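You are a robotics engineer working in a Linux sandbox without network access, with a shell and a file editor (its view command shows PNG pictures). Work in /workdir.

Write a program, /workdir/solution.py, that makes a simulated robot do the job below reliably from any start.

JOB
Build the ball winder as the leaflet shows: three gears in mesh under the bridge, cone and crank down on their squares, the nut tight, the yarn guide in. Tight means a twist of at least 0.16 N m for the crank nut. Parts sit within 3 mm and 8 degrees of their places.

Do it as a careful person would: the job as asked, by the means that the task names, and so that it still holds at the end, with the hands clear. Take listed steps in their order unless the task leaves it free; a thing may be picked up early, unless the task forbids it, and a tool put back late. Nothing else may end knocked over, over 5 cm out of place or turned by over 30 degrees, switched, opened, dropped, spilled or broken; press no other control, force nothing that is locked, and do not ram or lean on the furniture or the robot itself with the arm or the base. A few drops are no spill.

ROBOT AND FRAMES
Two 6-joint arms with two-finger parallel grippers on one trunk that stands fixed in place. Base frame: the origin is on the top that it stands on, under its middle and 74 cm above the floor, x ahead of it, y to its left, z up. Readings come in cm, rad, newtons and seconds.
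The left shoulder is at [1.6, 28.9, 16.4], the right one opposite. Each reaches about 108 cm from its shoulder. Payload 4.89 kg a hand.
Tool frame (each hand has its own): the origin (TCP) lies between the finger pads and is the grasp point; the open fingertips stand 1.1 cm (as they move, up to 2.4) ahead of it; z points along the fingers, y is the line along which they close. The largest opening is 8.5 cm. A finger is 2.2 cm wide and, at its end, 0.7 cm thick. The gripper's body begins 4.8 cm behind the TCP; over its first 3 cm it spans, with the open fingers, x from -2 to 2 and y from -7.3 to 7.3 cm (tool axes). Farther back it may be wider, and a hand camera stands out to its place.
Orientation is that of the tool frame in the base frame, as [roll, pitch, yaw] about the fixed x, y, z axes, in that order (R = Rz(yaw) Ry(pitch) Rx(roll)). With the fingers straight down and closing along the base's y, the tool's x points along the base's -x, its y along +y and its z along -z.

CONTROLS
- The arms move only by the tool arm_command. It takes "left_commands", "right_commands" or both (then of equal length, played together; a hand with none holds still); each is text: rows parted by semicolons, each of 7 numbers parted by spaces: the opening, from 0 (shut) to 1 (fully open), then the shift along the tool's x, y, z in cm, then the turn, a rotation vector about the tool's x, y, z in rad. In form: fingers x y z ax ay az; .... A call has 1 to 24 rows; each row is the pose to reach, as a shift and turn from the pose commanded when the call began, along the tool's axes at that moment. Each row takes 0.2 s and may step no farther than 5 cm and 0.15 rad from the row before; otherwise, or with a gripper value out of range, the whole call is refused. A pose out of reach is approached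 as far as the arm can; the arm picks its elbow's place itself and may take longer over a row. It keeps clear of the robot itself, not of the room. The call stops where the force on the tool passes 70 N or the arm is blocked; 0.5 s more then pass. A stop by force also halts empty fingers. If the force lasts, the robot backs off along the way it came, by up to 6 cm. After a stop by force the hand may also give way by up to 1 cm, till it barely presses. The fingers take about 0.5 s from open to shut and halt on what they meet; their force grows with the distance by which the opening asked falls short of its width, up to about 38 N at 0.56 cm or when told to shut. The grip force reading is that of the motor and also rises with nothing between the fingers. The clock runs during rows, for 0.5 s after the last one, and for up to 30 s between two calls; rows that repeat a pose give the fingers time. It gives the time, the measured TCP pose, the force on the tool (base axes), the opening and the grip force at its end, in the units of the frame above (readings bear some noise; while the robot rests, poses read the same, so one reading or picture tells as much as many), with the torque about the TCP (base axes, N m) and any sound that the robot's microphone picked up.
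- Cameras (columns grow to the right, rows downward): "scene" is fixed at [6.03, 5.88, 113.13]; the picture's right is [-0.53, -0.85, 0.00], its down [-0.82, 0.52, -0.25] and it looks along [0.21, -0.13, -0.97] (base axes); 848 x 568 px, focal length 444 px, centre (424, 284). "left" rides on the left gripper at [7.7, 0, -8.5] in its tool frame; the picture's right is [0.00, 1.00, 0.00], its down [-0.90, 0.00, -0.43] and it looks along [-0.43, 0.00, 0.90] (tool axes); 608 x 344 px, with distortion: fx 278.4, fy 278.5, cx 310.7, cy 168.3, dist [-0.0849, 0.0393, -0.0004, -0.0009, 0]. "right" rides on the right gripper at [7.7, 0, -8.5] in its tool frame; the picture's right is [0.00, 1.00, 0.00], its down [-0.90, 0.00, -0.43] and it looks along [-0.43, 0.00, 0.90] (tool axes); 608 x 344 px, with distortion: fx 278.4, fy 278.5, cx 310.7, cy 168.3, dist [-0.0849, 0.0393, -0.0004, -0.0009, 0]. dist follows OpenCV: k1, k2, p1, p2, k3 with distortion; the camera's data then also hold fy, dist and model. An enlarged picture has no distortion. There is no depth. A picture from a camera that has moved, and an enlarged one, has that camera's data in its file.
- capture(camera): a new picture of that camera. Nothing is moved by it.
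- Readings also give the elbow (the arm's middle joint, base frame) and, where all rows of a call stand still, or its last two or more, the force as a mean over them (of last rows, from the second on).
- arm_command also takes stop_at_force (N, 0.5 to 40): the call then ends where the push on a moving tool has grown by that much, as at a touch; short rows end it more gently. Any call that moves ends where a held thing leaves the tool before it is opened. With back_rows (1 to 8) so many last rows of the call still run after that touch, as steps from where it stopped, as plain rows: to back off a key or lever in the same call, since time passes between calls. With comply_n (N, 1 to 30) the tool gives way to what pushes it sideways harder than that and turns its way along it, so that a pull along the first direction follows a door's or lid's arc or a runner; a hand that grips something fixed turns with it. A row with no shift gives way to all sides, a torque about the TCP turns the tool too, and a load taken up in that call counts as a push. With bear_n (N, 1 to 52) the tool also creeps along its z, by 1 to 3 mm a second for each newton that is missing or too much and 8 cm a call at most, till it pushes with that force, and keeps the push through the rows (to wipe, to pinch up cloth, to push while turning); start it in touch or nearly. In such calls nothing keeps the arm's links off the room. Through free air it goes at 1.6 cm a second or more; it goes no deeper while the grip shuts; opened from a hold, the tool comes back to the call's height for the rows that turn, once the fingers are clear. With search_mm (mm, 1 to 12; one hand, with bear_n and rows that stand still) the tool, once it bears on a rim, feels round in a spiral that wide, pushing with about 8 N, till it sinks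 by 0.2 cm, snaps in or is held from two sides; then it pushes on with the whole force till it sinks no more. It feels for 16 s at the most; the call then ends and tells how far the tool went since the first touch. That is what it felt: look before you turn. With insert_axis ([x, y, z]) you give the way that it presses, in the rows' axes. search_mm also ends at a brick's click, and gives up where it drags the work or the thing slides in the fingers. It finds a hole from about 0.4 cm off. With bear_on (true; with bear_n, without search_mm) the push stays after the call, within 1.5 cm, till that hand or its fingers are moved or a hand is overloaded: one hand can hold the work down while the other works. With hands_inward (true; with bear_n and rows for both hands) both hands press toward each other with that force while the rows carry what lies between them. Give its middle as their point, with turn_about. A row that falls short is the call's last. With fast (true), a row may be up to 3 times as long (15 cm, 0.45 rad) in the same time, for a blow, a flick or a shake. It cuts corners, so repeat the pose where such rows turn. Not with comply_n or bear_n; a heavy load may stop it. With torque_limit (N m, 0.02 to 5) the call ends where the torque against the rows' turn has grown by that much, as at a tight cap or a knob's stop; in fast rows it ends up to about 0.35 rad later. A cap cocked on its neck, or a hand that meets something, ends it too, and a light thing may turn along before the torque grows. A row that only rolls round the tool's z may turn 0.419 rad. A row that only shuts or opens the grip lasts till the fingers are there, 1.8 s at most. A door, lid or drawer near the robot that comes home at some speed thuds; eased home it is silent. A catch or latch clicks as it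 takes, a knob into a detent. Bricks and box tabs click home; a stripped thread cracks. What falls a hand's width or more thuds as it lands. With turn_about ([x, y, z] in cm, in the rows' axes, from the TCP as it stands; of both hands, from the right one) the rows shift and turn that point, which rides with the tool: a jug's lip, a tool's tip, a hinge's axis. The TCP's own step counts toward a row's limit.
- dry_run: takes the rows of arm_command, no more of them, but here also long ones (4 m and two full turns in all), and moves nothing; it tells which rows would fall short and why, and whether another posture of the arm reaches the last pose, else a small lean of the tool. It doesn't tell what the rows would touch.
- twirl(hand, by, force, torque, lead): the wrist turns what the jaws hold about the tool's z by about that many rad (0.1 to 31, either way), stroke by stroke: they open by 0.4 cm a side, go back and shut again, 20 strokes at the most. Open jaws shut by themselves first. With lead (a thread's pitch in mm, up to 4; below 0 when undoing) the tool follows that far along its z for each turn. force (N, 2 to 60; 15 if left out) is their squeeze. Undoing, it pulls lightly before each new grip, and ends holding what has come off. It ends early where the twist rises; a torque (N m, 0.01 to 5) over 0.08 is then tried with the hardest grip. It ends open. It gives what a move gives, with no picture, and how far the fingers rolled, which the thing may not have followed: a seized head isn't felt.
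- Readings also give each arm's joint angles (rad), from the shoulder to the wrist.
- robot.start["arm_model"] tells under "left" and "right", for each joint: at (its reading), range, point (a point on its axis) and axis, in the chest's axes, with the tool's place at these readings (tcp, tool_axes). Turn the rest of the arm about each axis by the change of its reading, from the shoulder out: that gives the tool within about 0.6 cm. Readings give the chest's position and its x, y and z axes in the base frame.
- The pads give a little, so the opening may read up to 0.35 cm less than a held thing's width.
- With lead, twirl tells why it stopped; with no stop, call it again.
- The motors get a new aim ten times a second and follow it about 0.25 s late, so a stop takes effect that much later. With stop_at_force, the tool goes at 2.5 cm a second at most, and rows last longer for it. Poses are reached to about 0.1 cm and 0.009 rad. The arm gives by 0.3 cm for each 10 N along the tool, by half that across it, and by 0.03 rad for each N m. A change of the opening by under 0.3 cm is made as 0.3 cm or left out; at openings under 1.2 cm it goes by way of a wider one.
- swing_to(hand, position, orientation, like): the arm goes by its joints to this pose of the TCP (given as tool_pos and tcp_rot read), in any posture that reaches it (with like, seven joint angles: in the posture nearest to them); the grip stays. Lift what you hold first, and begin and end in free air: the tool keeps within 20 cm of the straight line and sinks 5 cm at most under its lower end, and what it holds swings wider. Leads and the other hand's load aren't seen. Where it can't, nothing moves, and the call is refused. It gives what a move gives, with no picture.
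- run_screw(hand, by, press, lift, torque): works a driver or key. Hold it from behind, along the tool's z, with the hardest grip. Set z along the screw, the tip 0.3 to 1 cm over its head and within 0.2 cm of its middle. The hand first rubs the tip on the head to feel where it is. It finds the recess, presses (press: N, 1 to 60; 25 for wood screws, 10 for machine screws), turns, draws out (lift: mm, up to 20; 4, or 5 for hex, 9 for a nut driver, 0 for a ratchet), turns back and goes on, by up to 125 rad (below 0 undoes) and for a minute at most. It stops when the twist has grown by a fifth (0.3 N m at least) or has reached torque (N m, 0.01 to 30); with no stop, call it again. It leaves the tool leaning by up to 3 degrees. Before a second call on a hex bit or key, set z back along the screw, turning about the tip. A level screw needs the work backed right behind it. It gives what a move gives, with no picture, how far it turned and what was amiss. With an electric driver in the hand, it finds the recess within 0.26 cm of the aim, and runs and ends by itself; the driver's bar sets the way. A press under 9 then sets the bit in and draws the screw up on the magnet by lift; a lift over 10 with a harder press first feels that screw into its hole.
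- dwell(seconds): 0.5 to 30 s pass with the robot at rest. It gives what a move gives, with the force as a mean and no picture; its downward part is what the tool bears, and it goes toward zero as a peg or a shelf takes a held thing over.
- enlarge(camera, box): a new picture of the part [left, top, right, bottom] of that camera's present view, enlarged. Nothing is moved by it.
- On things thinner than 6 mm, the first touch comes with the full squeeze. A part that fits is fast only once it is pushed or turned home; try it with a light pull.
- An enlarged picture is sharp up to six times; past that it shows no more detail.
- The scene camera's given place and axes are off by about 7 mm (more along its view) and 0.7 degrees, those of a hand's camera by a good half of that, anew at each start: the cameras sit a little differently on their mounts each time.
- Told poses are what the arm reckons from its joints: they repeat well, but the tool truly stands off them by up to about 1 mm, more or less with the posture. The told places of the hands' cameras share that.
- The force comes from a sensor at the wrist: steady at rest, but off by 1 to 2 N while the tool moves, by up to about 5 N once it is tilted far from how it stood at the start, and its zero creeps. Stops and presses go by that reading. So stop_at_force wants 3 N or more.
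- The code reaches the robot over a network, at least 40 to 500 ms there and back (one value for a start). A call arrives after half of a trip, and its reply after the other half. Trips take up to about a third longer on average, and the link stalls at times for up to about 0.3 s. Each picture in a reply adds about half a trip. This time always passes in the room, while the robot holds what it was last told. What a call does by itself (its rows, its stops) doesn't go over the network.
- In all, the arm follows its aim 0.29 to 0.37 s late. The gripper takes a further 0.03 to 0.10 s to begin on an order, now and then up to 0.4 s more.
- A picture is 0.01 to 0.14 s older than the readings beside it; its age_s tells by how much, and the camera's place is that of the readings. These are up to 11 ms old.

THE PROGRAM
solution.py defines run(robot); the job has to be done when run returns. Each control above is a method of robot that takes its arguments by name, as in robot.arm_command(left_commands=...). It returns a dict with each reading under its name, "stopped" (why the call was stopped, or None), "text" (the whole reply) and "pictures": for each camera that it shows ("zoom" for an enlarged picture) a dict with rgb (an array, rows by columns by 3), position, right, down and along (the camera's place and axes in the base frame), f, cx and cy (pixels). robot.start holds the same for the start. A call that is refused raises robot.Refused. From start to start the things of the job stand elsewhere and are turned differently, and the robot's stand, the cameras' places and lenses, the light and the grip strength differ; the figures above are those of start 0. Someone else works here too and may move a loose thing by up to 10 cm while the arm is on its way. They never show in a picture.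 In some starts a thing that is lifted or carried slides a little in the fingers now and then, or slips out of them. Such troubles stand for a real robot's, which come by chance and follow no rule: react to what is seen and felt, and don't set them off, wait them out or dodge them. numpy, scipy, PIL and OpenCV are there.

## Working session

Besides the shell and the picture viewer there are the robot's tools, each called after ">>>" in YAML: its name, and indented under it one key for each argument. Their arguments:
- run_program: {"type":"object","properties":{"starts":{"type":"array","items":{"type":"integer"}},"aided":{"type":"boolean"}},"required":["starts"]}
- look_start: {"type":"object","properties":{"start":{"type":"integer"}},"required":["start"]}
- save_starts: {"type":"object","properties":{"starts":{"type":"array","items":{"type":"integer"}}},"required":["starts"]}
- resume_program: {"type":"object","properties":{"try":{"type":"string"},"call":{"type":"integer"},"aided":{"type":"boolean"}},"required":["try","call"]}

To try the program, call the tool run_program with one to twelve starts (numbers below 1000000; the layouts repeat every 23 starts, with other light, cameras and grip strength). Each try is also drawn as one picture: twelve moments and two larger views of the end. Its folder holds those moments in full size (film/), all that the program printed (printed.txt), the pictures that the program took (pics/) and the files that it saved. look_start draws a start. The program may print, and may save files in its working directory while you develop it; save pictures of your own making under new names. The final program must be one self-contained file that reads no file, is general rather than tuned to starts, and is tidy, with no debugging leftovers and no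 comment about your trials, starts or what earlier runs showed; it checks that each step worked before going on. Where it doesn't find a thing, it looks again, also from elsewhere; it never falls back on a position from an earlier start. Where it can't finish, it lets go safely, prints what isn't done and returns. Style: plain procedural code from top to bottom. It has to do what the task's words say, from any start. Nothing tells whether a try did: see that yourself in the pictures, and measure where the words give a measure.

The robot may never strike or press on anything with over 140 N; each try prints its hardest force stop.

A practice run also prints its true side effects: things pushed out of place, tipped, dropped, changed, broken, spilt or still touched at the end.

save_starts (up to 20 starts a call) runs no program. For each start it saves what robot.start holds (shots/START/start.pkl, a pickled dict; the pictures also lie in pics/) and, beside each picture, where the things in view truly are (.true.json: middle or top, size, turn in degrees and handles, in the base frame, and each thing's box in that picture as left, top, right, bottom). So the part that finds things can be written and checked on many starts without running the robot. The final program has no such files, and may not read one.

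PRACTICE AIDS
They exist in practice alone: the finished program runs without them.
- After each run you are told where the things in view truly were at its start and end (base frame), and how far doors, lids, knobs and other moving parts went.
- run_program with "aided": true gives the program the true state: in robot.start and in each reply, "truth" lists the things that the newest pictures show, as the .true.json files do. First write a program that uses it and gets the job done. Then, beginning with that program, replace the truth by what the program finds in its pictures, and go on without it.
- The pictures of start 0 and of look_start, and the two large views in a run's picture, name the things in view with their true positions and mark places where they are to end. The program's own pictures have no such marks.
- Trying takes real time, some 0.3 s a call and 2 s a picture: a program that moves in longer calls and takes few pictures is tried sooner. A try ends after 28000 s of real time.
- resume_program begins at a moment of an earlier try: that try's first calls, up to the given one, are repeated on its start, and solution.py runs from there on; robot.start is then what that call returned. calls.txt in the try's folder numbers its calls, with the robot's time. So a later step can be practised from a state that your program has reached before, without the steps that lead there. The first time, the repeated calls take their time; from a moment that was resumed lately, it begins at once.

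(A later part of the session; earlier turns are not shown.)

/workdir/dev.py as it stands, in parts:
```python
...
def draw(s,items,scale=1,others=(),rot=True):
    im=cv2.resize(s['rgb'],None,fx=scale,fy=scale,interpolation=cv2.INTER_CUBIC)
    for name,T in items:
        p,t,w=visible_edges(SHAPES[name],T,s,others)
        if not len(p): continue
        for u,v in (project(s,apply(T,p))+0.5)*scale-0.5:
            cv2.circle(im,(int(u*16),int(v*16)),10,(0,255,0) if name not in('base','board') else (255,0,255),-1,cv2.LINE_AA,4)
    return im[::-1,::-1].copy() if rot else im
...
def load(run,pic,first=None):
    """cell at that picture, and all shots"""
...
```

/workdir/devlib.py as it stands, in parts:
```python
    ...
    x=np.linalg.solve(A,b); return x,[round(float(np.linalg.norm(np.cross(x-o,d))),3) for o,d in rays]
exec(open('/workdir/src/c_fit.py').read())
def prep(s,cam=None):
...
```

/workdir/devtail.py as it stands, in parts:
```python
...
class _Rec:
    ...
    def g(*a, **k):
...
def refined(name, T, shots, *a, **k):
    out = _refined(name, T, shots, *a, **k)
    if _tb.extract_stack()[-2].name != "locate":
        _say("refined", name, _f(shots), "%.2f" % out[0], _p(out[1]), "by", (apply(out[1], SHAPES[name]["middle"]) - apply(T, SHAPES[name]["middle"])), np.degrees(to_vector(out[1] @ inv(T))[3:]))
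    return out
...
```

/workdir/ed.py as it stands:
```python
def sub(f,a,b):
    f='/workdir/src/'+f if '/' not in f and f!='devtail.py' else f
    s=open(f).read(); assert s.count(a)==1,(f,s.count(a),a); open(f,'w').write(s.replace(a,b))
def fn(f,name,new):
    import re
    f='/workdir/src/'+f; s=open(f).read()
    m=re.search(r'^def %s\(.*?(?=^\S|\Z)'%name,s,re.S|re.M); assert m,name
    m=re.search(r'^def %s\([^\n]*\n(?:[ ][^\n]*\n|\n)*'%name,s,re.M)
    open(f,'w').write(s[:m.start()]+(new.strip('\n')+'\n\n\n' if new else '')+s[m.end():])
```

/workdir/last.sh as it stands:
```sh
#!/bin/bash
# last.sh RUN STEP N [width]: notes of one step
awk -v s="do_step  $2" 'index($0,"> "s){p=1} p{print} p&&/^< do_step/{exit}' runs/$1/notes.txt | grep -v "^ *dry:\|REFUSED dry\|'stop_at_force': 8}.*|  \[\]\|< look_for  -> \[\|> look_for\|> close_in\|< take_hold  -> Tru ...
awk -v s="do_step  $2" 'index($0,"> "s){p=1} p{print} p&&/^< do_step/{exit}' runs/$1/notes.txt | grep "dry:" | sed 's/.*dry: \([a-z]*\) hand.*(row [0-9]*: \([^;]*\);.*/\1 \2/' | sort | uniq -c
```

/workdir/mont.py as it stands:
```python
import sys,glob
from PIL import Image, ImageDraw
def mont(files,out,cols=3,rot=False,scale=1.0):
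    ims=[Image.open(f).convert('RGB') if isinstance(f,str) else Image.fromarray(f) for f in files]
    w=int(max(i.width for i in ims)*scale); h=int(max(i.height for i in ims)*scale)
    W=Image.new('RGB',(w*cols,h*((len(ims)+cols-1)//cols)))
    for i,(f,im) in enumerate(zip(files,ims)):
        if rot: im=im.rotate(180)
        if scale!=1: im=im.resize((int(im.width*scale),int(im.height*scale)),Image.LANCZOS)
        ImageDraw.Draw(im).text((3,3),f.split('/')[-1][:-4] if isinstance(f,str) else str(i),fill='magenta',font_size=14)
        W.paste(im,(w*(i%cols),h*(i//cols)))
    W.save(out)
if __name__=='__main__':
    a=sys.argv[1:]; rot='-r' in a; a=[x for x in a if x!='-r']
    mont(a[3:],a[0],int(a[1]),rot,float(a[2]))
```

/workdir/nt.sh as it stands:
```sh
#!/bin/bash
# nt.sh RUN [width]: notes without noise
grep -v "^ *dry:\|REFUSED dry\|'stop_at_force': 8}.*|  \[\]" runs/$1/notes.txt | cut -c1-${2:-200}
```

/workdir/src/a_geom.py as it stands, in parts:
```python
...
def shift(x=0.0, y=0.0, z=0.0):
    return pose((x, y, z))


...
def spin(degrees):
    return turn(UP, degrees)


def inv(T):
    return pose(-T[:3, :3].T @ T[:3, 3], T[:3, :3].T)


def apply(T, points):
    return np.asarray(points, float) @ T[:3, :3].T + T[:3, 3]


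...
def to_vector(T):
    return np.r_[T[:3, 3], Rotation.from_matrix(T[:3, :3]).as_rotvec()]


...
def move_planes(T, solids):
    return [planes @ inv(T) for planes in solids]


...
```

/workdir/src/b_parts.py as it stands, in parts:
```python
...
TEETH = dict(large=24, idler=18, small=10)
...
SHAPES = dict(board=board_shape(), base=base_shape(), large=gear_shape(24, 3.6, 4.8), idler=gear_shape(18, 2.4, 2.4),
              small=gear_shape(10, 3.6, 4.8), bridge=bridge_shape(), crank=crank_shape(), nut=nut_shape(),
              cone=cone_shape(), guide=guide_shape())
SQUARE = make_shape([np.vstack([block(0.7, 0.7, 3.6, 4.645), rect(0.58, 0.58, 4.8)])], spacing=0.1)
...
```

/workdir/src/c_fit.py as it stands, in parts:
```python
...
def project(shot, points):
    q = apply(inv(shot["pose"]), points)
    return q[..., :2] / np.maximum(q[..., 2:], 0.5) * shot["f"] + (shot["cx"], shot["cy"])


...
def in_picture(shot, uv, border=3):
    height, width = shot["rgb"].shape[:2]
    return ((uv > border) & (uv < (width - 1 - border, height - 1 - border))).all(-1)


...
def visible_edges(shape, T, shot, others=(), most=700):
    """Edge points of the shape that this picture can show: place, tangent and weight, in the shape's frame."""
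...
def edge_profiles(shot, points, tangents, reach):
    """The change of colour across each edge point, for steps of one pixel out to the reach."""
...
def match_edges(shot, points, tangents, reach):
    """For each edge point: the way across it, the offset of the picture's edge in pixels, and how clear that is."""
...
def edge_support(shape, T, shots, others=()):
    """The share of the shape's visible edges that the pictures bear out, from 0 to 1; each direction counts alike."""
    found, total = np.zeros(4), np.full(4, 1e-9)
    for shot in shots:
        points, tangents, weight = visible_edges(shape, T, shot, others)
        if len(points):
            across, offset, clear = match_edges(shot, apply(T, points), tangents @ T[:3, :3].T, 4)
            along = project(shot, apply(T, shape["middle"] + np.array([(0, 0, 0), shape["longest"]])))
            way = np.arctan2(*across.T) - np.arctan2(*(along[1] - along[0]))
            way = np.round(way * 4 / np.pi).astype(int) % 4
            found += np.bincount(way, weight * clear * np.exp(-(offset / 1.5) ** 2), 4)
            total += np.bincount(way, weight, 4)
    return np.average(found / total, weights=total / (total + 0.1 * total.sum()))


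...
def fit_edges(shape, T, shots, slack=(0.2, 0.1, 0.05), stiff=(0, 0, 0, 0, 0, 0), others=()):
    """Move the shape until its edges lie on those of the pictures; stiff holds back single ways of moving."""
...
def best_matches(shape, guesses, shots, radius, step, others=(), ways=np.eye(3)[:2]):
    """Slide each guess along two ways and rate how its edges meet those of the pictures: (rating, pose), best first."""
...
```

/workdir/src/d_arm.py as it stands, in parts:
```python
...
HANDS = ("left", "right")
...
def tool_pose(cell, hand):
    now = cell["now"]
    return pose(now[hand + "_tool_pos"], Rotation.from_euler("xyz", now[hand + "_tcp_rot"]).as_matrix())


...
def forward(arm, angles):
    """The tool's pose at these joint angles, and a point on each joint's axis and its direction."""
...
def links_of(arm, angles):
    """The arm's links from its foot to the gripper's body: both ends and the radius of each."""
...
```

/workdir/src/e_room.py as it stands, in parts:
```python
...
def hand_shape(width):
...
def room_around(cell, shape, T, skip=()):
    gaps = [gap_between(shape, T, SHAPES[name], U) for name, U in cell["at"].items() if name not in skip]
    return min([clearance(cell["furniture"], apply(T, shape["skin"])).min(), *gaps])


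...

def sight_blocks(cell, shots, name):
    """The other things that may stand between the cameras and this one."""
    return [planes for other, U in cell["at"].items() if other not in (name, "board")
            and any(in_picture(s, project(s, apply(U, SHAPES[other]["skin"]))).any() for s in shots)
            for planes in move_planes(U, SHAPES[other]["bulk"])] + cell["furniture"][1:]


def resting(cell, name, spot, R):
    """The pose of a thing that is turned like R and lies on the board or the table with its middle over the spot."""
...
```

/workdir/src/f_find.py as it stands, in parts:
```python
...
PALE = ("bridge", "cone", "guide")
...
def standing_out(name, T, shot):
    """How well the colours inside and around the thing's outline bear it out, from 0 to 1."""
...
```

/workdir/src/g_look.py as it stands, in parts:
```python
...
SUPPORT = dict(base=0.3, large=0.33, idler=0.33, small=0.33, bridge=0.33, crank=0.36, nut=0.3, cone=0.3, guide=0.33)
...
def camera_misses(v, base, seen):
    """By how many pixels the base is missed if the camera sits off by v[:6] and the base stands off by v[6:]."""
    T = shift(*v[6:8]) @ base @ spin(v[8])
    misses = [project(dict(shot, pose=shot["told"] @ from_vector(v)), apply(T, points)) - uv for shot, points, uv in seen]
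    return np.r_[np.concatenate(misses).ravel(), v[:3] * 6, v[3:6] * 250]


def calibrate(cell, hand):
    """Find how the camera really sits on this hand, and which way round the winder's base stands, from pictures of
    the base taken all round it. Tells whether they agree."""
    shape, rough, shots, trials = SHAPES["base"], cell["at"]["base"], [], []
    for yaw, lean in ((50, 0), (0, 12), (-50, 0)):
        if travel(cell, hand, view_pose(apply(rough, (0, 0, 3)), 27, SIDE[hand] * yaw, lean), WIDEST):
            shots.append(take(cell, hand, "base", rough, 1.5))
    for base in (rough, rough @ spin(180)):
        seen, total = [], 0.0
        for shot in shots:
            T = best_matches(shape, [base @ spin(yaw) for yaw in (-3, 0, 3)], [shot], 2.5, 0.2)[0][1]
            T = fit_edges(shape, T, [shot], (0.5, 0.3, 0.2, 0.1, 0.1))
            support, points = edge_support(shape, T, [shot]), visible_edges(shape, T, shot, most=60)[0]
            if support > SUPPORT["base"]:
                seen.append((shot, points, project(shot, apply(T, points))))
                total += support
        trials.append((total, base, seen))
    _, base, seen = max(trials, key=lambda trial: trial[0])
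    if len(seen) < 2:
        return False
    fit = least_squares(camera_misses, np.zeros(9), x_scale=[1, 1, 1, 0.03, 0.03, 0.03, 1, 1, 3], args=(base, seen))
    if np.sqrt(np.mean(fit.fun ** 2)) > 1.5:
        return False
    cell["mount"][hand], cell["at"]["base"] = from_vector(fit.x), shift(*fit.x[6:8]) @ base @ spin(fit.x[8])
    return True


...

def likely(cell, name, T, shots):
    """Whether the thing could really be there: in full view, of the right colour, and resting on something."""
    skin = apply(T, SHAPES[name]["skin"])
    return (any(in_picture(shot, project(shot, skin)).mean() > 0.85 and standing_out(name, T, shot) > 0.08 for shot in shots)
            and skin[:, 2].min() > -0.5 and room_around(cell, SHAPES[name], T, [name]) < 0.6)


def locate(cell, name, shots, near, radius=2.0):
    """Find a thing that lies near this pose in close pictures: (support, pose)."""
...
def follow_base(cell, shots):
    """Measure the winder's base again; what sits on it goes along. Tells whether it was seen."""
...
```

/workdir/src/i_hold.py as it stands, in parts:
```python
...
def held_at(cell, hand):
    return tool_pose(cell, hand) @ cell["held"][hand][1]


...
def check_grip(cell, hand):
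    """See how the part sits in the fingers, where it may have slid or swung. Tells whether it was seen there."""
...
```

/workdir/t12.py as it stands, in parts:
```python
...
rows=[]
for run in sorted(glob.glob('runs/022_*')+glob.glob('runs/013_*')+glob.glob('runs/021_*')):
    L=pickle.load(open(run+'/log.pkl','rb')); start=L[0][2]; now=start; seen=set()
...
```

View /workdir/v.png

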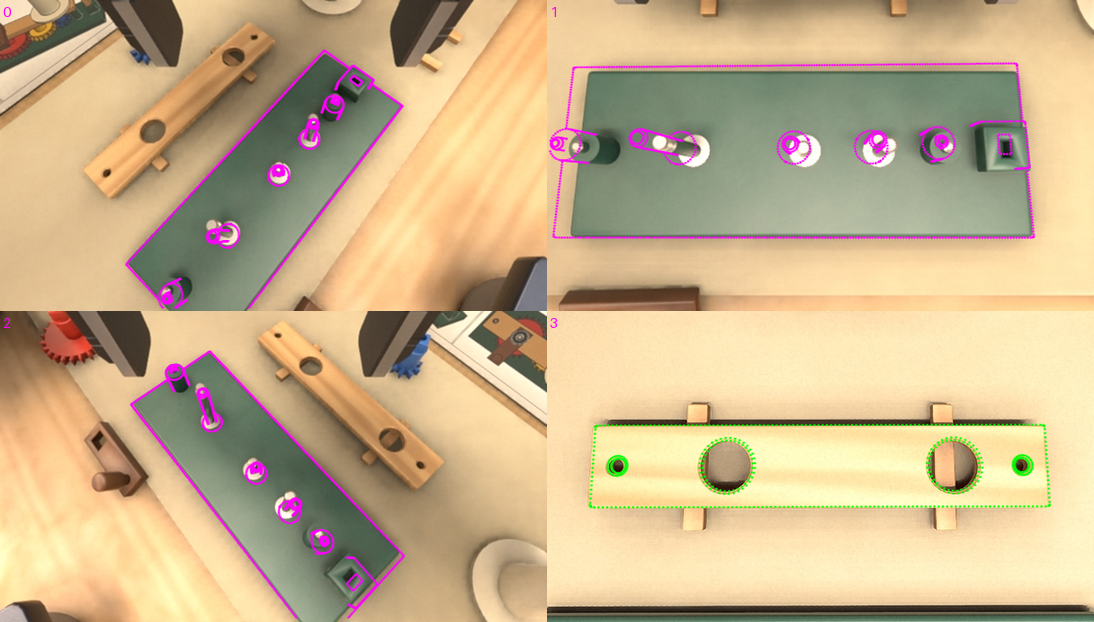

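```bash
cd /workdir && cat > sup.py <<'E'
import re,sys,glob,collections,numpy as np
D=collections.defaultdict(list)
for f in [g for a in sys.argv[1:] for g in glob.glob('runs/%s*/notes.txt'%a)]:
    st=[]
    for l in open(f):
        m=re.match(r'( *)> (\w+)',l)
        if m: st=st[:len(m[1])//2]+[m[2]]
        m=re.match(r'( *)refined (\w+) \[[^\]]*\] ([\d.]+)',l)
        if m and st: D[m[2],st[:len(m[1])//2][-1] if len(m[1]) else ''].append(float(m[3]))
        m=re.match(r' *= locate  (\w+) .*-> \[([\d.]+)',l)
        if m: D[m[1],'locate'].append(float(m[2]))
        m=re.match(r' *= follow_base.*sup ([\d.]+)',l)
        if m: D['base','follow'].append(float(m[1]))
for name in ('base','large','idler','small','bridge','crank','nut','cone','guide'):
    print(name,' | '.join('%s %s..%.2f'%(k[1][:6],' '.join('%.2f'%x for x in sorted(x for x in v if x>0)[:4]).replace('0.','.'),np.median(v)) for k,v in sorted(D.items()) if k[0]==name and k[1] not in ('','put_down')))
E
python3 sup.py 023 024; cat > t18.py <<'E'
from dev import *
import dev
def parts(shape,T,shot,others=()):
    points, tangents, weight = visible_edges(shape, T, shot, others)
    slope,_=edge_profiles(shot,apply(T,points),tangents@T[:3,:3].T,4)
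    across, offset, clear = match_edges(shot, apply(T, points), tangents @ T[:3, :3].T, 4)
    along = project(shot, apply(T, shape["middle"] + np.array([(0, 0, 0), shape["longest"]])))
    way = np.round((np.arctan2(*across.T) - np.arctan2(*(along[1] - along[0]))) * 4 / np.pi).astype(int) % 4
    return (np.bincount(way, weight * clear * np.exp(-(offset / 1.5) ** 2), 4)/np.bincount(way, weight, 4)).round(2),np.bincount(way, weight, 4).round(),np.percentile(slope,[10,25]).round(2)
for run,k,T in (('024_start44',35,None),('024_start27',28,None),('024_start44',44,shift(48.54,-13.75,1.71)),('024_start44',42,shift(48.66,-15.54,1.47))):
    c,s,L,PP=load('runs/'+run,k); T=c['at']['board']@shift(3.5,0,1.7) if T is None else T
    sup,T=refined('bridge',T,[s[k]],sight_blocks(c,[s[k]],'bridge')); print(run,k,round(sup,2),to_vector(T),*parts(SHAPES['bridge'],T,s[k]))
E
python3 t18.py; ./nt.sh 024_start44 150 | grep -n "> do_step\|put_down\|lose\|-> False  \|None  " | head -20
```

```text
base follow .31 .32 .35 .35..0.69
large close_ .39 .65 .67 .67..0.72 | fit_pa .21 .23 .24 .29..0.69 | locate .39 .59 .62 .69..0.80 | sits_r .66 .70 .70 .70..0.72
idler close_ .62 .64 .65 .69..0.71 | fit_pa .17 .21 .24 .34..0.67 | locate .76 .79 .79 .81..0.81 | sits_r .67 .69 .69 .69..0.70
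small close_ .53 .54 .56 .57..0.60 | fit_pa .22 .44 .52 .52..0.59 | locate .61 .61 .62 .62..0.69 | sits_r .53 .54 .55 .55..0.60
bridge close_ .64 .65 .65 .65..0.68 | fit_pa .59 .63 .63 .65..0.71 | locate .05 .21 .23 .24..0.25 | sits_r .68 .73 .73 .75..0.75
crank close_ .52 .53 .53 .56..0.62 | fit_pa .37 .44 .46 .46..0.62 | locate .54 .57 .60 .67..0.70 | sits_r .52 .58 .58 .61..0.64
nut close_ .38 .39 .41 .43..0.56 | fit_pa .29 .49 .52 .52..0.53 | locate .07 .39 .43 .45..0.66 | sits_r .44 .45 .45 .46..0.46 | tighte .50 .54 .54 .55..0.64
cone close_ .57 .58 .60 .64..0.66 | fit_pa .60 .61 .61 .62..0.67 | locate .62 .63 .66 .71..0.72 | sits_r .54 .63 .66 .66..0.67
guide close_ .31 .36 .38 .40..0.46 | fit_pa .54 .63 .64 .64..0.64 | locate .30 .36 .36 .38..0.45 | sits_r .53 .54 .56 .56..0.58
024_start44 35 0.79 [34.141  1.995  1.764 -0.001  0.028 -0.001] [0.71 0.77 0.88 0.74] [ 63.  26. 234.  26.] [0.42 1.13]
024_start27 28 0.72 [34.246  2.009  1.798  0.001  0.003 -0.003] [0.72 0.54 0.85 0.65] [ 62.  27. 234.  26.] [0.4  1.04]
024_start44 44 0.28 [ 48.044 -13.82    1.747   0.033   0.163   0.016] [0.05 0.05 0.37 0.09] [ 44.  25. 239.  29.] [0.1  0.17]
024_start44 42 0.04 [ 48.481 -15.684   1.499   0.017   0.201   0.015] [0.02 0.04 0.05 0.05] [ 56.  29. 243.  28.] [0.09 0.15]
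13:> do_step  large #48 t=64
17:  > close_in  large [pic10] #54 t=86
20:  < close_in  -> None  (9s)
27:  > close_in  large [pic17] #86 t=141
29:  < close_in  -> plan[right direct=True cost=3.2 w=4.0/6.2 G=(-0.21 0.00 3.93 h0.0 t10.0)]  (3s)
52:> do_step  idler #108 t=191
56:  > close_in  idler [pic23] #115 t=204
58:  < close_in  -> plan[left direct=True cost=1.7 w=4.0/6.2 G=(-0.00 -0.00 3.72 h60.0 t0.0)]  
77:> do_step  small #136 t=242
81:  > close_in  small [pic29] #140 t=247
83:  < close_in  -> plan[left direct=True cost=0.2 w=4.0/6.2 G=(-0.00 0.00 3.82 h0.0 t0.0)]  
103:> do_step  bridge #162 t=285
112:  > close_in  bridge [pic42 pic43] #204 t=376
113:  < close_in  -> None  
119:  > close_in  bridge [pic44 pic45] #212 t=412
120:  < close_in  -> None  
125:  > close_in  bridge [pic46] #216 t=434
126:  < close_in  -> None  
145:  < look_for  -> None  (142s)
146:< do_step  -> False  (222s)
```

```bash
cd /workdir && grep -n "follow_base.*sup 0.[0-4]" runs/02[34]*/notes.txt | cut -c6-130 | head -14; grep -A2 "^    refined \(large\|idler\|small\|nut\) \[pic[0-9]*\] 0.[12]" runs/02[34]*/notes.txt | cut -c6-150 | head -24; sed -n 13,30p runs/024_start44/notes.txt | cut -c1-170
```

```text
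023_start1/notes.txt:119:    = follow_base  [pic37] -> True (22.63 -3.02 0.01 h-0.1 t0.0) sup 0.31 
023_start1/notes.txt:231:    = follow_base  [pic60] -> True (22.52 -2.92 -0.01 h0.5 t0.0) sup 0.49 
023_start11/notes.txt:28:    = follow_base  [pic13] -> True (27.57 -3.13 0.00 h0.1 t0.0) sup 0.49 
023_start11/notes.txt:108:    = follow_base  [pic31] -> True (27.73 -3.08 0.02 h0.2 t0.0) sup 0.39 
023_start16/notes.txt:28:    = follow_base  [pic13] -> True (27.68 2.03 0.00 h0.1 t0.0) sup 0.45 
023_start16/notes.txt:108:    = follow_base  [pic31] -> True (27.69 2.01 -0.00 h0.0 t0.0) sup 0.42 
023_start18/notes.txt:107:    = follow_base  [pic30] -> True (27.74 1.97 -0.01 h0.2 t0.0) sup 0.44 
023_start20/notes.txt:134:    = follow_base  [pic45] -> True (22.69 1.95 -0.01 h0.1 t0.0) sup 0.42 
023_start5/notes.txt:27:    = follow_base  [pic12] -> True (22.64 2.02 0.00 h0.1 t0.0) sup 0.49 
023_start5/notes.txt:107:    = follow_base  [pic30] -> True (22.66 1.99 0.00 h-0.0 t0.0) sup 0.40 
024_start23/notes.txt:112:    = follow_base  [pic32] -> True (27.62 -3.01 0.00 h-0.0 t0.0) sup 0.35 
024_start25/notes.txt:27:    = follow_base  [pic12] -> True (22.68 2.01 0.00 h0.3 t0.0) sup 0.46 
024_start25/notes.txt:107:    = follow_base  [pic30] -> True (22.69 1.98 -0.01 h0.2 t0.0) sup 0.39 
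024_start27/notes.txt:27:    = follow_base  [pic12] -> True (22.72 1.95 0.00 h-0.2 t0.0) sup 0.48 
023_start18/notes.txt:    refined nut [pic43] 0.29 (27.58 7.75 9.77 h44.6 t12.2) by [-0.13 -0.23 -0.02] [-10.47   6.2   -0.56]
023_start18/notes.txt-    refined nut [pic43] 0.62 (27.78 8.01 9.53 h43.8 t1.6) by [ 0.14  0.03 -0.15] [ 1.77 -1.81 -1.41]
023_start18/notes.txt-    refined nut [pic43] 0.62 (27.78 8.01 9.53 h43.8 t1.6) by [-0.08 -0.2   0.25] [-1.03  1.05 -1.41]

024_start23/notes.txt:    refined small [pic27] 0.22 (27.76 -7.43 8.14 h89.8 t0.7) by [ 0.03 -0.02 -0.02] [-0.58 -0.45 -0.79]
024_start23/notes.txt-    refined small [pic27] 0.62 (27.71 -7.34 7.59 h89.4 t0.6) by [-0.    0.02  0.03] [ 0.52  0.21 -1.23]
024_start23/notes.txt-    refined small [pic27] 0.63 (27.71 -7.34 7.60 h89.4 t0.6) by [ 0.21 -0.32 -0.47] [ 3.98  2.21 -1.22]

024_start27/notes.txt:    refined idler [pic19] 0.17 (22.75 1.86 6.04 h-40.6 t1.9) by [-0.03  0.07  0.1 ] [-1.93 -0.89 -0.25]
024_start27/notes.txt-    refined idler [pic19] 0.34 (22.73 1.82 5.34 h-42.0 t0.8) by [-0.04 -0.   -0.01] [-0.65 -0.73 -1.65]
024_start27/notes.txt:    refined idler [pic19] 0.24 (22.61 1.89 5.53 h-42.3 t9.3) by [ 0.03 -0.05  0.04] [-3.51 -1.05 -1.78]
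024_start27/notes.txt-    refined idler [pic19] 0.34 (22.73 1.82 5.34 h-42.0 t0.8) by [-0.02 -0.02 -0.11] [ 1.96  2.29 -1.64]
024_start27/notes.txt-    > push_home  left idler (22.74 1.81 2.40 h-40.3 t0.0) #92 t=128

024_start30/notes.txt:    refined idler [pic19] 0.21 (27.90 -3.14 5.94 h-40.0 t1.7) by [-0.01  0.   -0.05] [ 1.3   0.63 -0.3 ]
024_start30/notes.txt-    refined idler [pic19] 0.45 (27.93 -3.12 5.20 h-41.7 t6.0) by [ 0.12 -0.06 -0.21] [-1.34 -1.91 -2.04]
024_start30/notes.txt-    refined idler [pic19] 0.43 (27.93 -3.12 5.21 h-41.4 t5.5) by [ 0.06 -0.02 -0.08] [ 1.31  0.47 -1.75]

024_start33/notes.txt:    refined large [pic15] 0.29 (27.58 3.16 9.77 h90.0 t1.1) by [-0.12 -0.01  0.05] [ 0.06 -0.94 -0.16]
024_start33/notes.txt-    refined large [pic15] 0.69 (27.55 3.15 9.33 h90.8 t0.4) by [-0.03 -0.06 -0.08] [-0.17 -0.07  0.67]
024_start33/notes.txt-    refined large [pic15] 0.71 (27.55 3.15 9.33 h90.9 t0.3) by [ 0.07 -0.12 -0.29] [1.85 3.43 0.68]

024_start44/notes.txt:    refined large [pic20] 0.24 (22.42 8.25 9.80 h-178.8 t3.3) by [ 0.06 -0.    0.02] [-0.4  -0.7   1.25]
024_start44/notes.txt:    refined large [pic20] 0.23 (22.28 8.22 9.39 h-178.7 t11.5) by [ 0.18 -0.    0.19] [-1.13  3.45  1.37]
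> do_step  large #48 t=64
  > look_for  large #48 t=64
    = locate  large [pic10] (12.40 -4.00 0.90 h5.0 t0.0) -> [0.70 (12.23 -4.37 0.62 h7.8 t2.9)]  
  < look_for  -> [pic10]  
  > close_in  large [pic10] #54 t=86
    refined large [pic10 pic11] 0.39 (12.25 -4.36 0.65 h67.9 t4.8) by [-0.06 -0.02  0.03] [-3.48 -1.23 59.91]
    = locate  large [pic10 pic11] (12.23 -4.37 0.62 h7.8 t2.9) -> [0.39 (12.29 -4.39 0.69 h7.9 t9.1)]  (5s)
  < close_in  -> None  (9s)
  = is_seated  large -> False off [-10.4  -12.56  -1.78  -1.02  -2.72   7.87] 
  > look_for  large #58 t=97
    = locate  large [pic12] (12.23 -4.37 0.62 h7.8 t2.9) -> [0.00 (12.23 -4.37 0.62 h7.8 t2.9)]  
    = sightings  large [pic13 pic14 pic15 pic16] -> [[0.26 (7.45 -7.30 0.00 h5.0 t0.0)] [0.00 (7.90 -60.45 0.00 h0.0 t0.0)] [0.00 (65.20 36.65 0.00 h10.0 t0.0)] [0.00 (52
    = locate  large [pic17] (7.45 -7.30 0.00 h5.0 t0.0) -> [0.71 (7.57 -7.29 0.08 h79.8 t0.8)]  
  < look_for  -> [pic17]  (5s)
  > close_in  large [pic17] #86 t=141
    refined large [pic17 pic18] 0.67 (7.59 -7.29 0.09 h79.8 t0.1) by [-0.01 -0.    0.01] [ 0.01 -0.72 -0.02]
  < close_in  -> plan[right direct=True cost=3.2 w=4.0/6.2 G=(-0.21 0.00 3.93 h0.0 t10.0)]  (3s)
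  = is_seated  large -> False off [-15.49  15.04  -2.31   0.05   0.05 -10.09] 
```

```bash
cd /workdir && python3 - <<'E'
from ed import *
fn('e_room.py','sight_blocks','''
def sight_blocks(cell, shots, name):
    """The other things that may stand between the cameras and this one."""
    things = dict(cell["at"], **{held: tool_pose(cell, hand) @ grip for hand, (held, grip) in cell["held"].items()})
    return [planes for other, U in things.items() if other != name
            and any(in_picture(s, project(s, apply(U, SHAPES[other]["skin"]))).any() for s in shots)
            for planes in move_planes(U, SHAPES[other]["bulk"][other == "board":])] + cell["furniture"][1:]
''')
sub('c_fit.py','return np.average(found / total, weights=total / (total + 0.1 * total.sum()))','return np.exp(np.average(np.log(found / total + 0.05), weights=total / (total + 0.1 * total.sum()))) - 0.05')
E
python3 - <<'E'
from dev import *
ims=[]
for run,k in (('024_start27',19),('024_start30',19),('024_start44',20)):
    c,s,L,PP=load('runs/'+run,k); hand=list(c['held'])[0]; name,grip=c['held'][hand]
    import dev; dev.take=lambda *a,**kw: s[k]
    T0=held_at(c,hand); ok=check_grip(c,hand); T=held_at(c,hand)
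    print(run,ok,to_vector(inv(T0)@T),edge_support(SHAPES[name],T,[s[k]]),to_vector(grip))
    ims+= [s[k]['rgb'][::-1,::-1].copy(),draw(s[k],[(name,T)])]
mont(ims,'v.png',2,False,0.8)
E
```

```text
024_start27 True [-0.009 -0.027 -0.609 -0.    -0.017 -0.029] 0.34025581390872106 [ 0.     0.     3.724 -0.    -3.142 -0.   ]
024_start30 True [ 0.038  0.016 -0.671 -0.004 -0.01  -0.053] 0.6983912219882997 [ 0.     0.     3.724 -0.    -3.142 -0.   ]
024_start44 True [-0.006  0.009  0.01   0.003 -0.009  0.038] 0.34647985653559515 [ 0.473  0.     3.905 -0.    -2.967 -0.   ]
```

View /workdir/v.png

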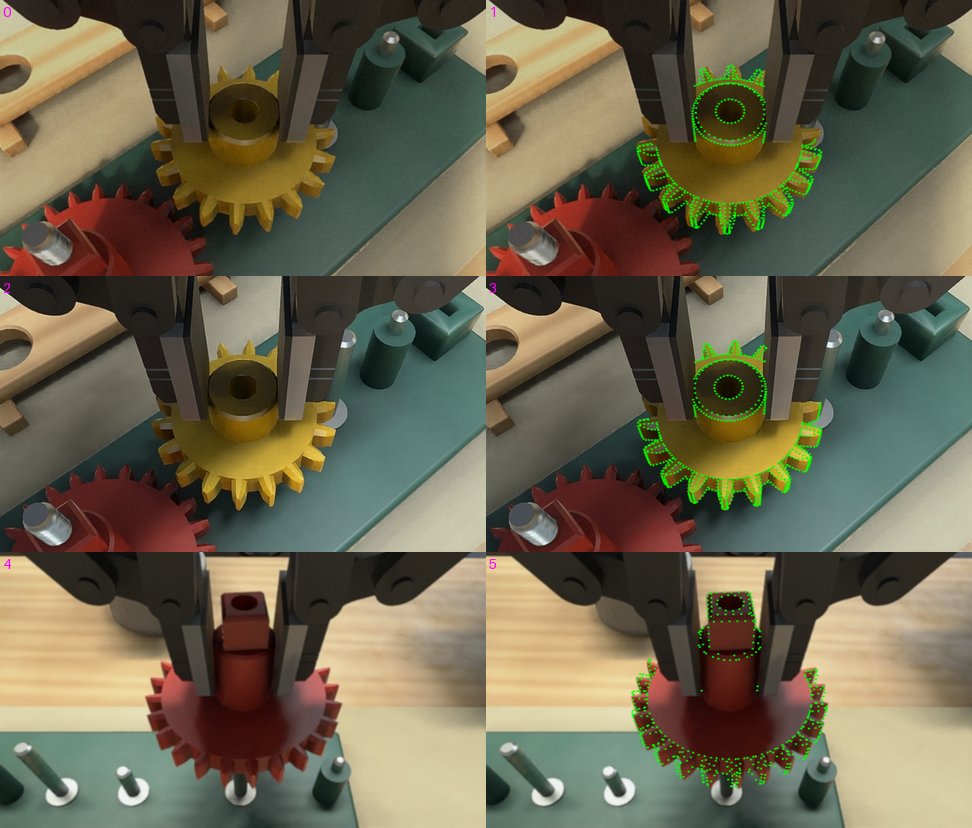

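```bash
cd /workdir && python3 - <<'E'
from ed import *
fn('g_look.py','refined','''
def refined(name, T, shots, others, slack=(0.3, 0.2, 0.1, 0.06)):
    """Fit the thing from this pose on: (support, pose). A gear is tried turned on by parts of a tooth and, for its
    square, by whole teeth."""
    shape = SHAPES[name]
    T = fit_edges(shape, T, shots, slack, others=others)
    if name in TEETH:
        pitch = 360 / TEETH[name]
        T = max((T @ spin(pitch * k / 6) for k in range(-2, 4)), key=lambda U: edge_support(shape, U, shots, others))
        T = fit_edges(shape, T, shots, slack[-2:], others=others)
        options = [T @ spin(pitch * k) for k in range(dict(large=6, idler=1, small=5)[name])]
        T = max(options, key=lambda U: edge_support(SQUARE, U, shots, others))
    return edge_support(shape, T, shots, others), T
''')
fn('g_look.py','likely','''
def likely(cell, name, T, shots):
    """Whether the thing could really be there: in full view, of the right colour, and resting on something."""
    skin = apply(T, SHAPES[name]["skin"])
    shown = [shot for shot in shots if in_picture(shot, project(shot, skin)).mean() > 0.85]
    return (any(name in PALE or standing_out(name, T, shot) > 0.08 for shot in shown)
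            and skin[:, 2].min() > -0.5 and room_around(cell, SHAPES[name], T, [name]) < 0.6)
''')
sub('g_look.py','''            T = best_matches(shape, [base @ spin(yaw) for yaw in (-3, 0, 3)], [shot], 2.5, 0.2)[0][1]
            T = fit_edges(shape, T, [shot], (0.5, 0.3, 0.2, 0.1, 0.1))
            support, points = edge_support(shape, T, [shot]), visible_edges(shape, T, shot, most=60)[0]
            if support > SUPPORT["base"]:
''','''            guesses = [shift(0, 0, z) @ base @ spin(yaw) for yaw in (-3, 0, 3) for z in np.arange(-2.4, 2.5, 0.6)]
            fits = [refined("base", T, [shot], (), (0.5, 0.3, 0.2, 0.1, 0.1))
                    for _, T in best_matches(shape, guesses, [shot], 3.0, 0.2)[:2]]
            support, T = max(fits, key=lambda fit: fit[0])
            if support > SUPPORT["base"]:
                points = visible_edges(shape, T, shot, most=60)[0]
''')
sub('g_look.py','v[:3] * 6, v[3:6] * 250]','v[:3] * (6, 6, 2), v[3:6] * 250]')
sub('devtail.py','if _tb.extract_stack()[-2].name != "locate":','if _tb.extract_stack()[-2].name not in ("locate", "calibrate"):')
E
python3 - <<'E'
from dev import *
import dev
for run,k in (('024_start27',19),('024_start44',20)):
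    c,s,L,PP=load('runs/'+run,k); hand=list(c['held'])[0]; name,grip=c['held'][hand]
    dev.take=lambda *a,**kw: s[k]
    T0=held_at(c,hand); ok=check_grip(c,hand); T=held_at(c,hand)
    print(run,ok,to_vector(inv(T0)@T),edge_support(SHAPES[name],T,[s[k]]))
c,s,L,PP=load('runs/024_start26',6); it=iter((4,5,6)); dev.take=lambda *a,**kw: s[next(it)]; dev.travel=lambda *a:True
lsq=dev.least_squares
def f(*a,**k): o=lsq(*a,**k); print('rms',np.sqrt(np.mean(o.fun**2)),len(k['args'][1])); return o
dev.least_squares=f
t=time.time(); print(calibrate(c,'right'),to_vector(c['mount']['right']),to_vector(c['at']['base']),time.time()-t)
for k in (4,5,6): s[k]['pose']=s[k]['told']@c['mount']['right']; print(edge_support(SHAPES['base'],c['at']['base'],[s[k]]))
E
./last.sh 024_start33 nut 60 150 | grep -v "stop_at\|is_seated\|refined"; ./last.sh 024_start29 nut 12;  ./last.sh 024_start37 nut 12; grep -h "calibrate" runs/02[34]*/notes.txt | grep True | sed 's/.*\[\(.*\)\].*/\1/' | awk -F, '{printf "%.2f ",$3}'
```

```text
024_start27 True [-0.03  -0.022 -0.575  0.005 -0.016 -0.086] 0.6578278102523514
024_start44 True [ 0.01  -0.004 -0.007 -0.    -0.008  0.079] 0.6292308699736973
rms 0.3541972333718062 3
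True [-0.144  0.466 -1.677 -0.001  0.002 -0.001] [22.65   2.048  0.     0.     0.     0.001] 2.0153119564056396
0.6892682168783792
0.761213087997965
0.7005686574301475
> do_step nut #230 t=337
 = locate nut [pic49] (16.70 -19.10 0.00 h11.2 t0.0) -> [0.65 (17.83 -19.15 1.51 h-5.1 t90.3)] 
 < close_in -> plan[right direct=False cost=25.8 w=4.6/6.8 G=(2.04 0.00 1.20 h0.0 t90.0)] (10s)
 > put_down nut plan[right direct=False cost=25.8 w=4.6/6.8 G=(2.04 0.00 1.20 h0.0 t90.0)] #242 t=364
 < put_down -> None 
 = locate nut [pic52] (43.57 -17.65 2.43 h24.4 t90.2) -> [0.64 (43.59 -17.67 2.41 h47.6 t90.0)] 
 < close_in -> plan[right direct=False cost=23.7 w=4.6/6.8 G=(1.37 0.57 1.45 h22.5 t90.0)] (7s)
 > put_down nut plan[right direct=False cost=23.7 w=4.6/6.8 G=(1.37 0.57 1.45 h22.5 t90.0)] #261 t=398
 < put_down -> None 
 = locate nut [pic55] (43.54 -17.65 2.44 h48.7 t90.0) -> [0.65 (43.60 -17.65 2.41 h47.7 t90.1)] 
 < close_in -> plan[right direct=False cost=25.6 w=4.6/6.8 G=(1.37 0.57 1.45 h-157.5 t90.0)] (7s)
 > put_down nut plan[right direct=False cost=25.6 w=4.6/6.8 G=(1.37 0.57 1.45 h-157.5 t90.0)] #280 t=434
 < put_down -> None 
 = locate nut [pic58] (41.83 -18.48 2.40 h-174.1 t89.8) -> [0.66 (41.97 -18.86 2.48 h56.1 t90.4)] 
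 < close_in -> plan[right direct=False cost=26.7 w=4.6/6.8 G=(-1.37 -0.57 1.45 h22.5 t90.0)] (7s)
 > put_down nut plan[right direct=False cost=26.7 w=4.6/6.8 G=(-1.37 -0.57 1.45 h22.5 t90.0)] #300 t=472
 < put_down -> None 
 = locate nut [pic61] (41.82 -18.46 2.38 h58.7 t90.0) -> [0.67 (41.96 -18.65 2.44 h50.4 t90.6)] 
 < close_in -> plan[right direct=False cost=27.2 w=4.6/6.8 G=(-1.44 -1.44 1.20 h45.0 t90.0)] (6s)
 > put_down nut plan[right direct=False cost=27.2 w=4.6/6.8 G=(-1.44 -1.44 1.20 h45.0 t90.0)] #319 t=503
 < put_down -> None 
 = locate nut [pic64] (41.73 -18.01 2.38 h20.5 t90.0) -> [0.64 (41.85 -18.03 2.44 h-3.9 t90.4)] 
 < close_in -> plan[right direct=False cost=23.9 w=4.6/6.8 G=(-1.49 0.00 1.45 h0.0 t90.0)] (6s)
 > put_down nut plan[right direct=False cost=23.9 w=4.6/6.8 G=(-1.49 0.00 1.45 h0.0 t90.0)] #338 t=534
 < put_down -> None 
 = locate nut [pic67] (41.80 -18.46 2.39 h25.6 t89.9) -> [0.66 (41.82 -18.46 2.41 h48.7 t90.4)] 
 < close_in -> plan[right direct=False cost=27.6 w=4.6/6.8 G=(-1.37 -0.57 1.45 h-157.5 t90.0)] (7s)
 > put_down nut plan[right direct=False cost=27.6 w=4.6/6.8 G=(-1.37 -0.57 1.45 h-157.5 t90.0)] #357 t=571
 < put_down -> None 
 = locate nut [pic70] (43.57 -17.63 2.40 h-177.8 t89.8) -> [0.64 (43.57 -17.80 2.40 h48.5 t90.2)] 
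 < close_in -> plan[right direct=False cost=27.8 w=4.6/6.8 G=(1.37 0.57 1.45 h22.5 t90.0)] (6s)
 > put_down nut plan[right direct=False cost=27.8 w=4.6/6.8 G=(1.37 0.57 1.45 h22.5 t90.0)] #377 t=608
 < put_down -> None 
< do_step -> False (71s)
> do_step nut #178 t=246
 = locate nut [pic40] (18.70 -40.25 0.32 h11.2 t0.0) -> [0.58 (18.69 -39.44 0.76 h18.9 t45.8)] 
 < close_in -> None (11s)
 = locate nut [pic41] (18.69 -39.44 0.76 h18.9 t45.8) -> [0.60 (18.67 -39.47 0.74 h19.0 t45.8)] 
 < close_in -> None (12s)
 = locate nut [pic42] (18.67 -39.47 0.74 h19.0 t45.8) -> [0.58 (18.70 -39.46 0.77 h19.0 t45.7)] 
 < close_in -> None (12s)
 = locate nut [pic43] (18.70 -39.46 0.77 h19.0 t45.7) -> [0.59 (18.69 -39.45 0.74 h19.0 t45.8)] 
 < close_in -> None (11s)
 = locate nut [pic44] (18.69 -39.45 0.74 h19.0 t45.8) -> [0.57 (18.69 -39.49 0.75 h19.0 t45.8)] 
 < close_in -> None (11s)
 = locate nut [pic45] (18.69 -39.49 0.75 h19.0 t45.8) -> [0.59 (18.70 -39.47 0.74 h19.0 t45.8)] 
    160 left the arm would meet the other arm
     32 left the arm would meet the robot's body
     32 right the arm would meet the robot's body
> do_step nut #179 t=276
 = locate nut [pic40] (18.70 -42.75 0.00 h11.2 t0.0) -> [0.63 (18.76 -41.35 1.52 h178.3 t90.7)] 
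 < close_in -> None (6s)
 = is_seated nut 1.00 -> False off [ -2.61 -49.57 -6.54 90.2 -0.03 0. ] 
 = locate nut [pic41] (18.76 -41.35 1.52 h178.3 t90.7) -> [0.70 (18.76 -41.36 1.50 h178.3 t90.6)] 
 < close_in -> None (7s)
 = is_seated nut 1.00 -> False off [ -2.34 -49.6 -6.55 90.09 0.18 0. ] 
 = locate nut [pic42] (18.76 -41.36 1.50 h178.3 t90.6) -> [0.70 (18.77 -41.37 1.51 h178.3 t90.6)] 
 < close_in -> None (7s)
 = is_seated nut 1.00 -> False off [ -2.31 -49.6 -6.55 90.08 0.22 0. ] 
 = locate nut [pic43] (18.77 -41.37 1.51 h178.3 t90.6) -> [0.69 (18.77 -41.37 1.50 h178.3 t90.6)] 
 < close_in -> None (7s)
     24 left the arm would meet the other arm
    128 right the arm would meet the robot's body
-0.34 -0.26 -0.91 0.45 -0.22 0.22 -0.12 -0.39 -0.29 -0.06 0.52 -0.61 -0.71 0.45 -0.08 -0.47 -0.76 0.62 0.44 0.51 -0.13 -0.72 -0.71 -0.72 0.48 -0.63 0.60 0.31 0.04 0.11 
```

```bash
cd /workdir && sed -i "s/glob.glob('runs\/022_\*')+/glob.glob('runs\/02[2-9]_*')+/; /^a=rows/d" t12.py && python3 t12.py && cat > t19.py <<'E'
from dev import *
rows=pickle.load(open('dry.pkl','rb'))
def seg(a,b,r,n=20): return np.c_[np.linspace(a,b,n),np.full(n,r)]
def gap(a,b): return (cdist(a[:,:3],b[:,:3])-a[:,3:]-b[:,3]).min()
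NM='foot sh up elb fore w1 w2 w3'.split()
def groups(arm,q,w):
    T=forward(arm,q)[0]; g={n:seg(*l) for n,l in zip(NM,links_of(arm,q))}
    sk=hand_shape(round(w,1))['skin']; cam=sk[:,0]>4.6; fing=(sk[:,2]>-9.1)&~cam&(np.abs(sk[:,0])<2.1)
    for n,m in (('cam',cam),('fing',fing),('body',~cam&~fing)): p=apply(T,sk[m][::2]); g[n]=np.c_[p,0*p[:,0]]
    return g
F=[];Y=[];G=[];YO=[]
for hand,T,q,w,why,qo,arm in rows:
    a=groups(arm[hand],q,w); b=groups(arm[HANDS[hand=='left']],qo,8.5); b['mast']=seg((0,0,0),(0,0,90),5.2,40)
    f={x+'-'+y:gap(a[x],a[y]) for x in ('w1','w2','w3','cam','fing','body') for y in ('foot','sh','up')}
    f.update({x+'-mast':gap(a[x],b['mast']) for x in ('fore','w1','w2','cam','fing','body')})
    f['cam-fore']=gap(a['cam'],a['fore']); f['cam-w1']=gap(a['cam'],a['w1'])
    f.update({'O:'+x+'-'+y:gap(a[x],b[y]) for x in ('fore','w1','w2','w3','cam','fing','body') for y in ('foot','sh','up','fore')})
    F.append(list(f.values())); Y.append(why); names=list(f)
pickle.dump((np.array(F),np.array(Y),names),open('feat.pkl','wb'))
E
time python3 t19.py; python3 - <<'E'
import pickle,numpy as np
F,Y,names=pickle.load(open('/workdir/feat.pkl','rb')); ok=Y==''
for kind,cols in (("body",[j for j,n in enumerate(names) if n[:2]!='O:']),('other',[j for j,n in enumerate(names) if n[:2]=='O:'])):
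    bad=np.array([kind in y for y in Y]); am=np.array(cols)[F[:,cols].argmin(1)]; mn=F[:,cols].min(1)
    for j in cols:
        b=bad&(am==j); o=ok&(am==j)&(mn<7)
        if b.sum(): print(names[j],'bad',b.sum(),np.percentile(mn[b],[5,50,95,100]).round(1),'ok',o.sum(),np.percentile(mn[o],[0,5,25]).round(1) if o.any() else '')
E
```

```text
Counter({'': 8439, 'the arm would meet the other arm': 1594, "the arm would meet the robot's body": 810})
w1-foot bad 48 [2.8 3.3 3.6 3.6] ok 26 [5.9 5.9 5.9]
cam-sh bad 382 [-0.8  1.2  2.1  3. ] ok 436 [-0.6  1.6  2.2]
fing-sh bad 344 [0.4 1.8 2.9 3.5] ok 749 [0.7 1.3 2.2]
body-sh bad 2 [2.8 2.8 2.8 2.8] ok 28 [6.4 6.5 6.7]
fore-mast bad 2 [2.4 3.  3.6 3.7] ok 6 [2.4 2.4 2.6]
cam-w1 bad 32 [13. 13. 13. 13.] ok 3718 [1.7 5.9 6.3]
O:w1-fore bad 112 [23.1 24.5 24.8 24.9] ok 0 
O:w2-fore bad 1 [24.7 24.7 24.7 24.7] ok 0 
O:w3-fore bad 7 [-0.8 -0.5 -0.4 -0.4] ok 0 
O:cam-foot bad 2 [13.5 13.5 13.6 13.6] ok 0 
O:cam-sh bad 113 [-0.7  3.1 15.1 20.6] ok 74 [2.9 3.  4.5]
O:cam-up bad 173 [ 0.8  8.4 18.1 20.4] ok 7 [3.7 3.9 4.3]
O:cam-fore bad 216 [ 0.2  7.6 22.3 22.6] ok 82 [1.7 1.9 3.2]
O:fing-sh bad 304 [ 1.4  7.4 18.7 24.4] ok 169 [2.6 2.6 2.8]
O:fing-up bad 8 [1.2 2.  3.6 3.6] ok 13 [3.8 3.8 4.1]
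O:fing-fore bad 261 [ 0.2 10.1 13.2 15.6] ok 84 [2.2 2.8 3.7]
O:body-sh bad 27 [ 6.2  8.1 10.  10.1] ok 10 [3.7 3.8 4.3]
O:body-fore bad 370 [ 1.3  8.5 15.6 25.2] ok 45 [3.7 3.7 3.9]
real	0m16.290s
user	0m16.614s
sys	0m0.172s
```

```bash
cd /workdir && python3 - <<'E'
from dev import *
F,Y,names=pickle.load(open('/workdir/feat.pkl','rb')); rows=pickle.load(open('dry.pkl','rb'))
cols=[j for j,n in enumerate(names) if n[:2]!='O:']
oc=[j for j,n in enumerate(names) if n[:2]=='O:']
k=0
for r,f,y in zip(rows,F,Y):
    if 'body' in y and f[cols].min()>5:
        k+=1
        if k%8==1: print(r[0],r[1][:3,3].round(1),r[1][:3,2].round(2),r[2].round(2),names[oc[f[oc].argmin()]],f[oc].min().round(1),f[names.index('fore-mast')].round(1))
E
python3 - <<'E'
from dev import *
ims=[]
for run,k in (('024_start29',41),('024_start37',41)):
    c,s,L,PP=load('runs/'+run,k); T=c['at'].get('nut',None)
    c,s,L,PP=load('runs/'+run,k+1)
    sup,T=locate(c,'nut',[s[k]],shift(18.7,-40.5,0.5)); print(T[:3,3],T[:3,2],s[k]['hand'],s[k]['pose'][:3,3]); pickle.dump(T,open('nut_%s.pkl'%run[-2:],'wb'))
    ims.append(draw(s[k],[('nut',T)]))
mont(ims,'v.png',2,False,0.8)
E
```

```text
left [ 19.  -40.4   3.3] [-0.34 -0.18 -0.92] [1.14 0.93 1.07 2.02 1.18 2.41] O:fing-foot 1.9 13.3
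left [ 19.  -40.4   3.4] [-0.34 -0.18 -0.92] [1.14 0.93 1.07 2.02 1.18 2.41] O:fing-foot 1.8 13.3
left [ 18.9 -40.4   3.3] [-0.34 -0.18 -0.92] [1.14 0.93 1.06 2.02 1.18 2.41] O:fing-foot 1.8 13.3
left [ 19.  -40.4   3.3] [-0.34 -0.18 -0.92] [1.14 0.93 1.07 2.02 1.17 2.41] O:fing-foot 1.9 13.4
[ 18.669 -39.47    0.742] [-0.046 -0.715  0.698] right [ 18.376 -39.952  20.086]
[ 18.762 -41.365   1.505] [-0.032 -0.999 -0.01 ] right [ 18.689 -41.866  20.219]
```

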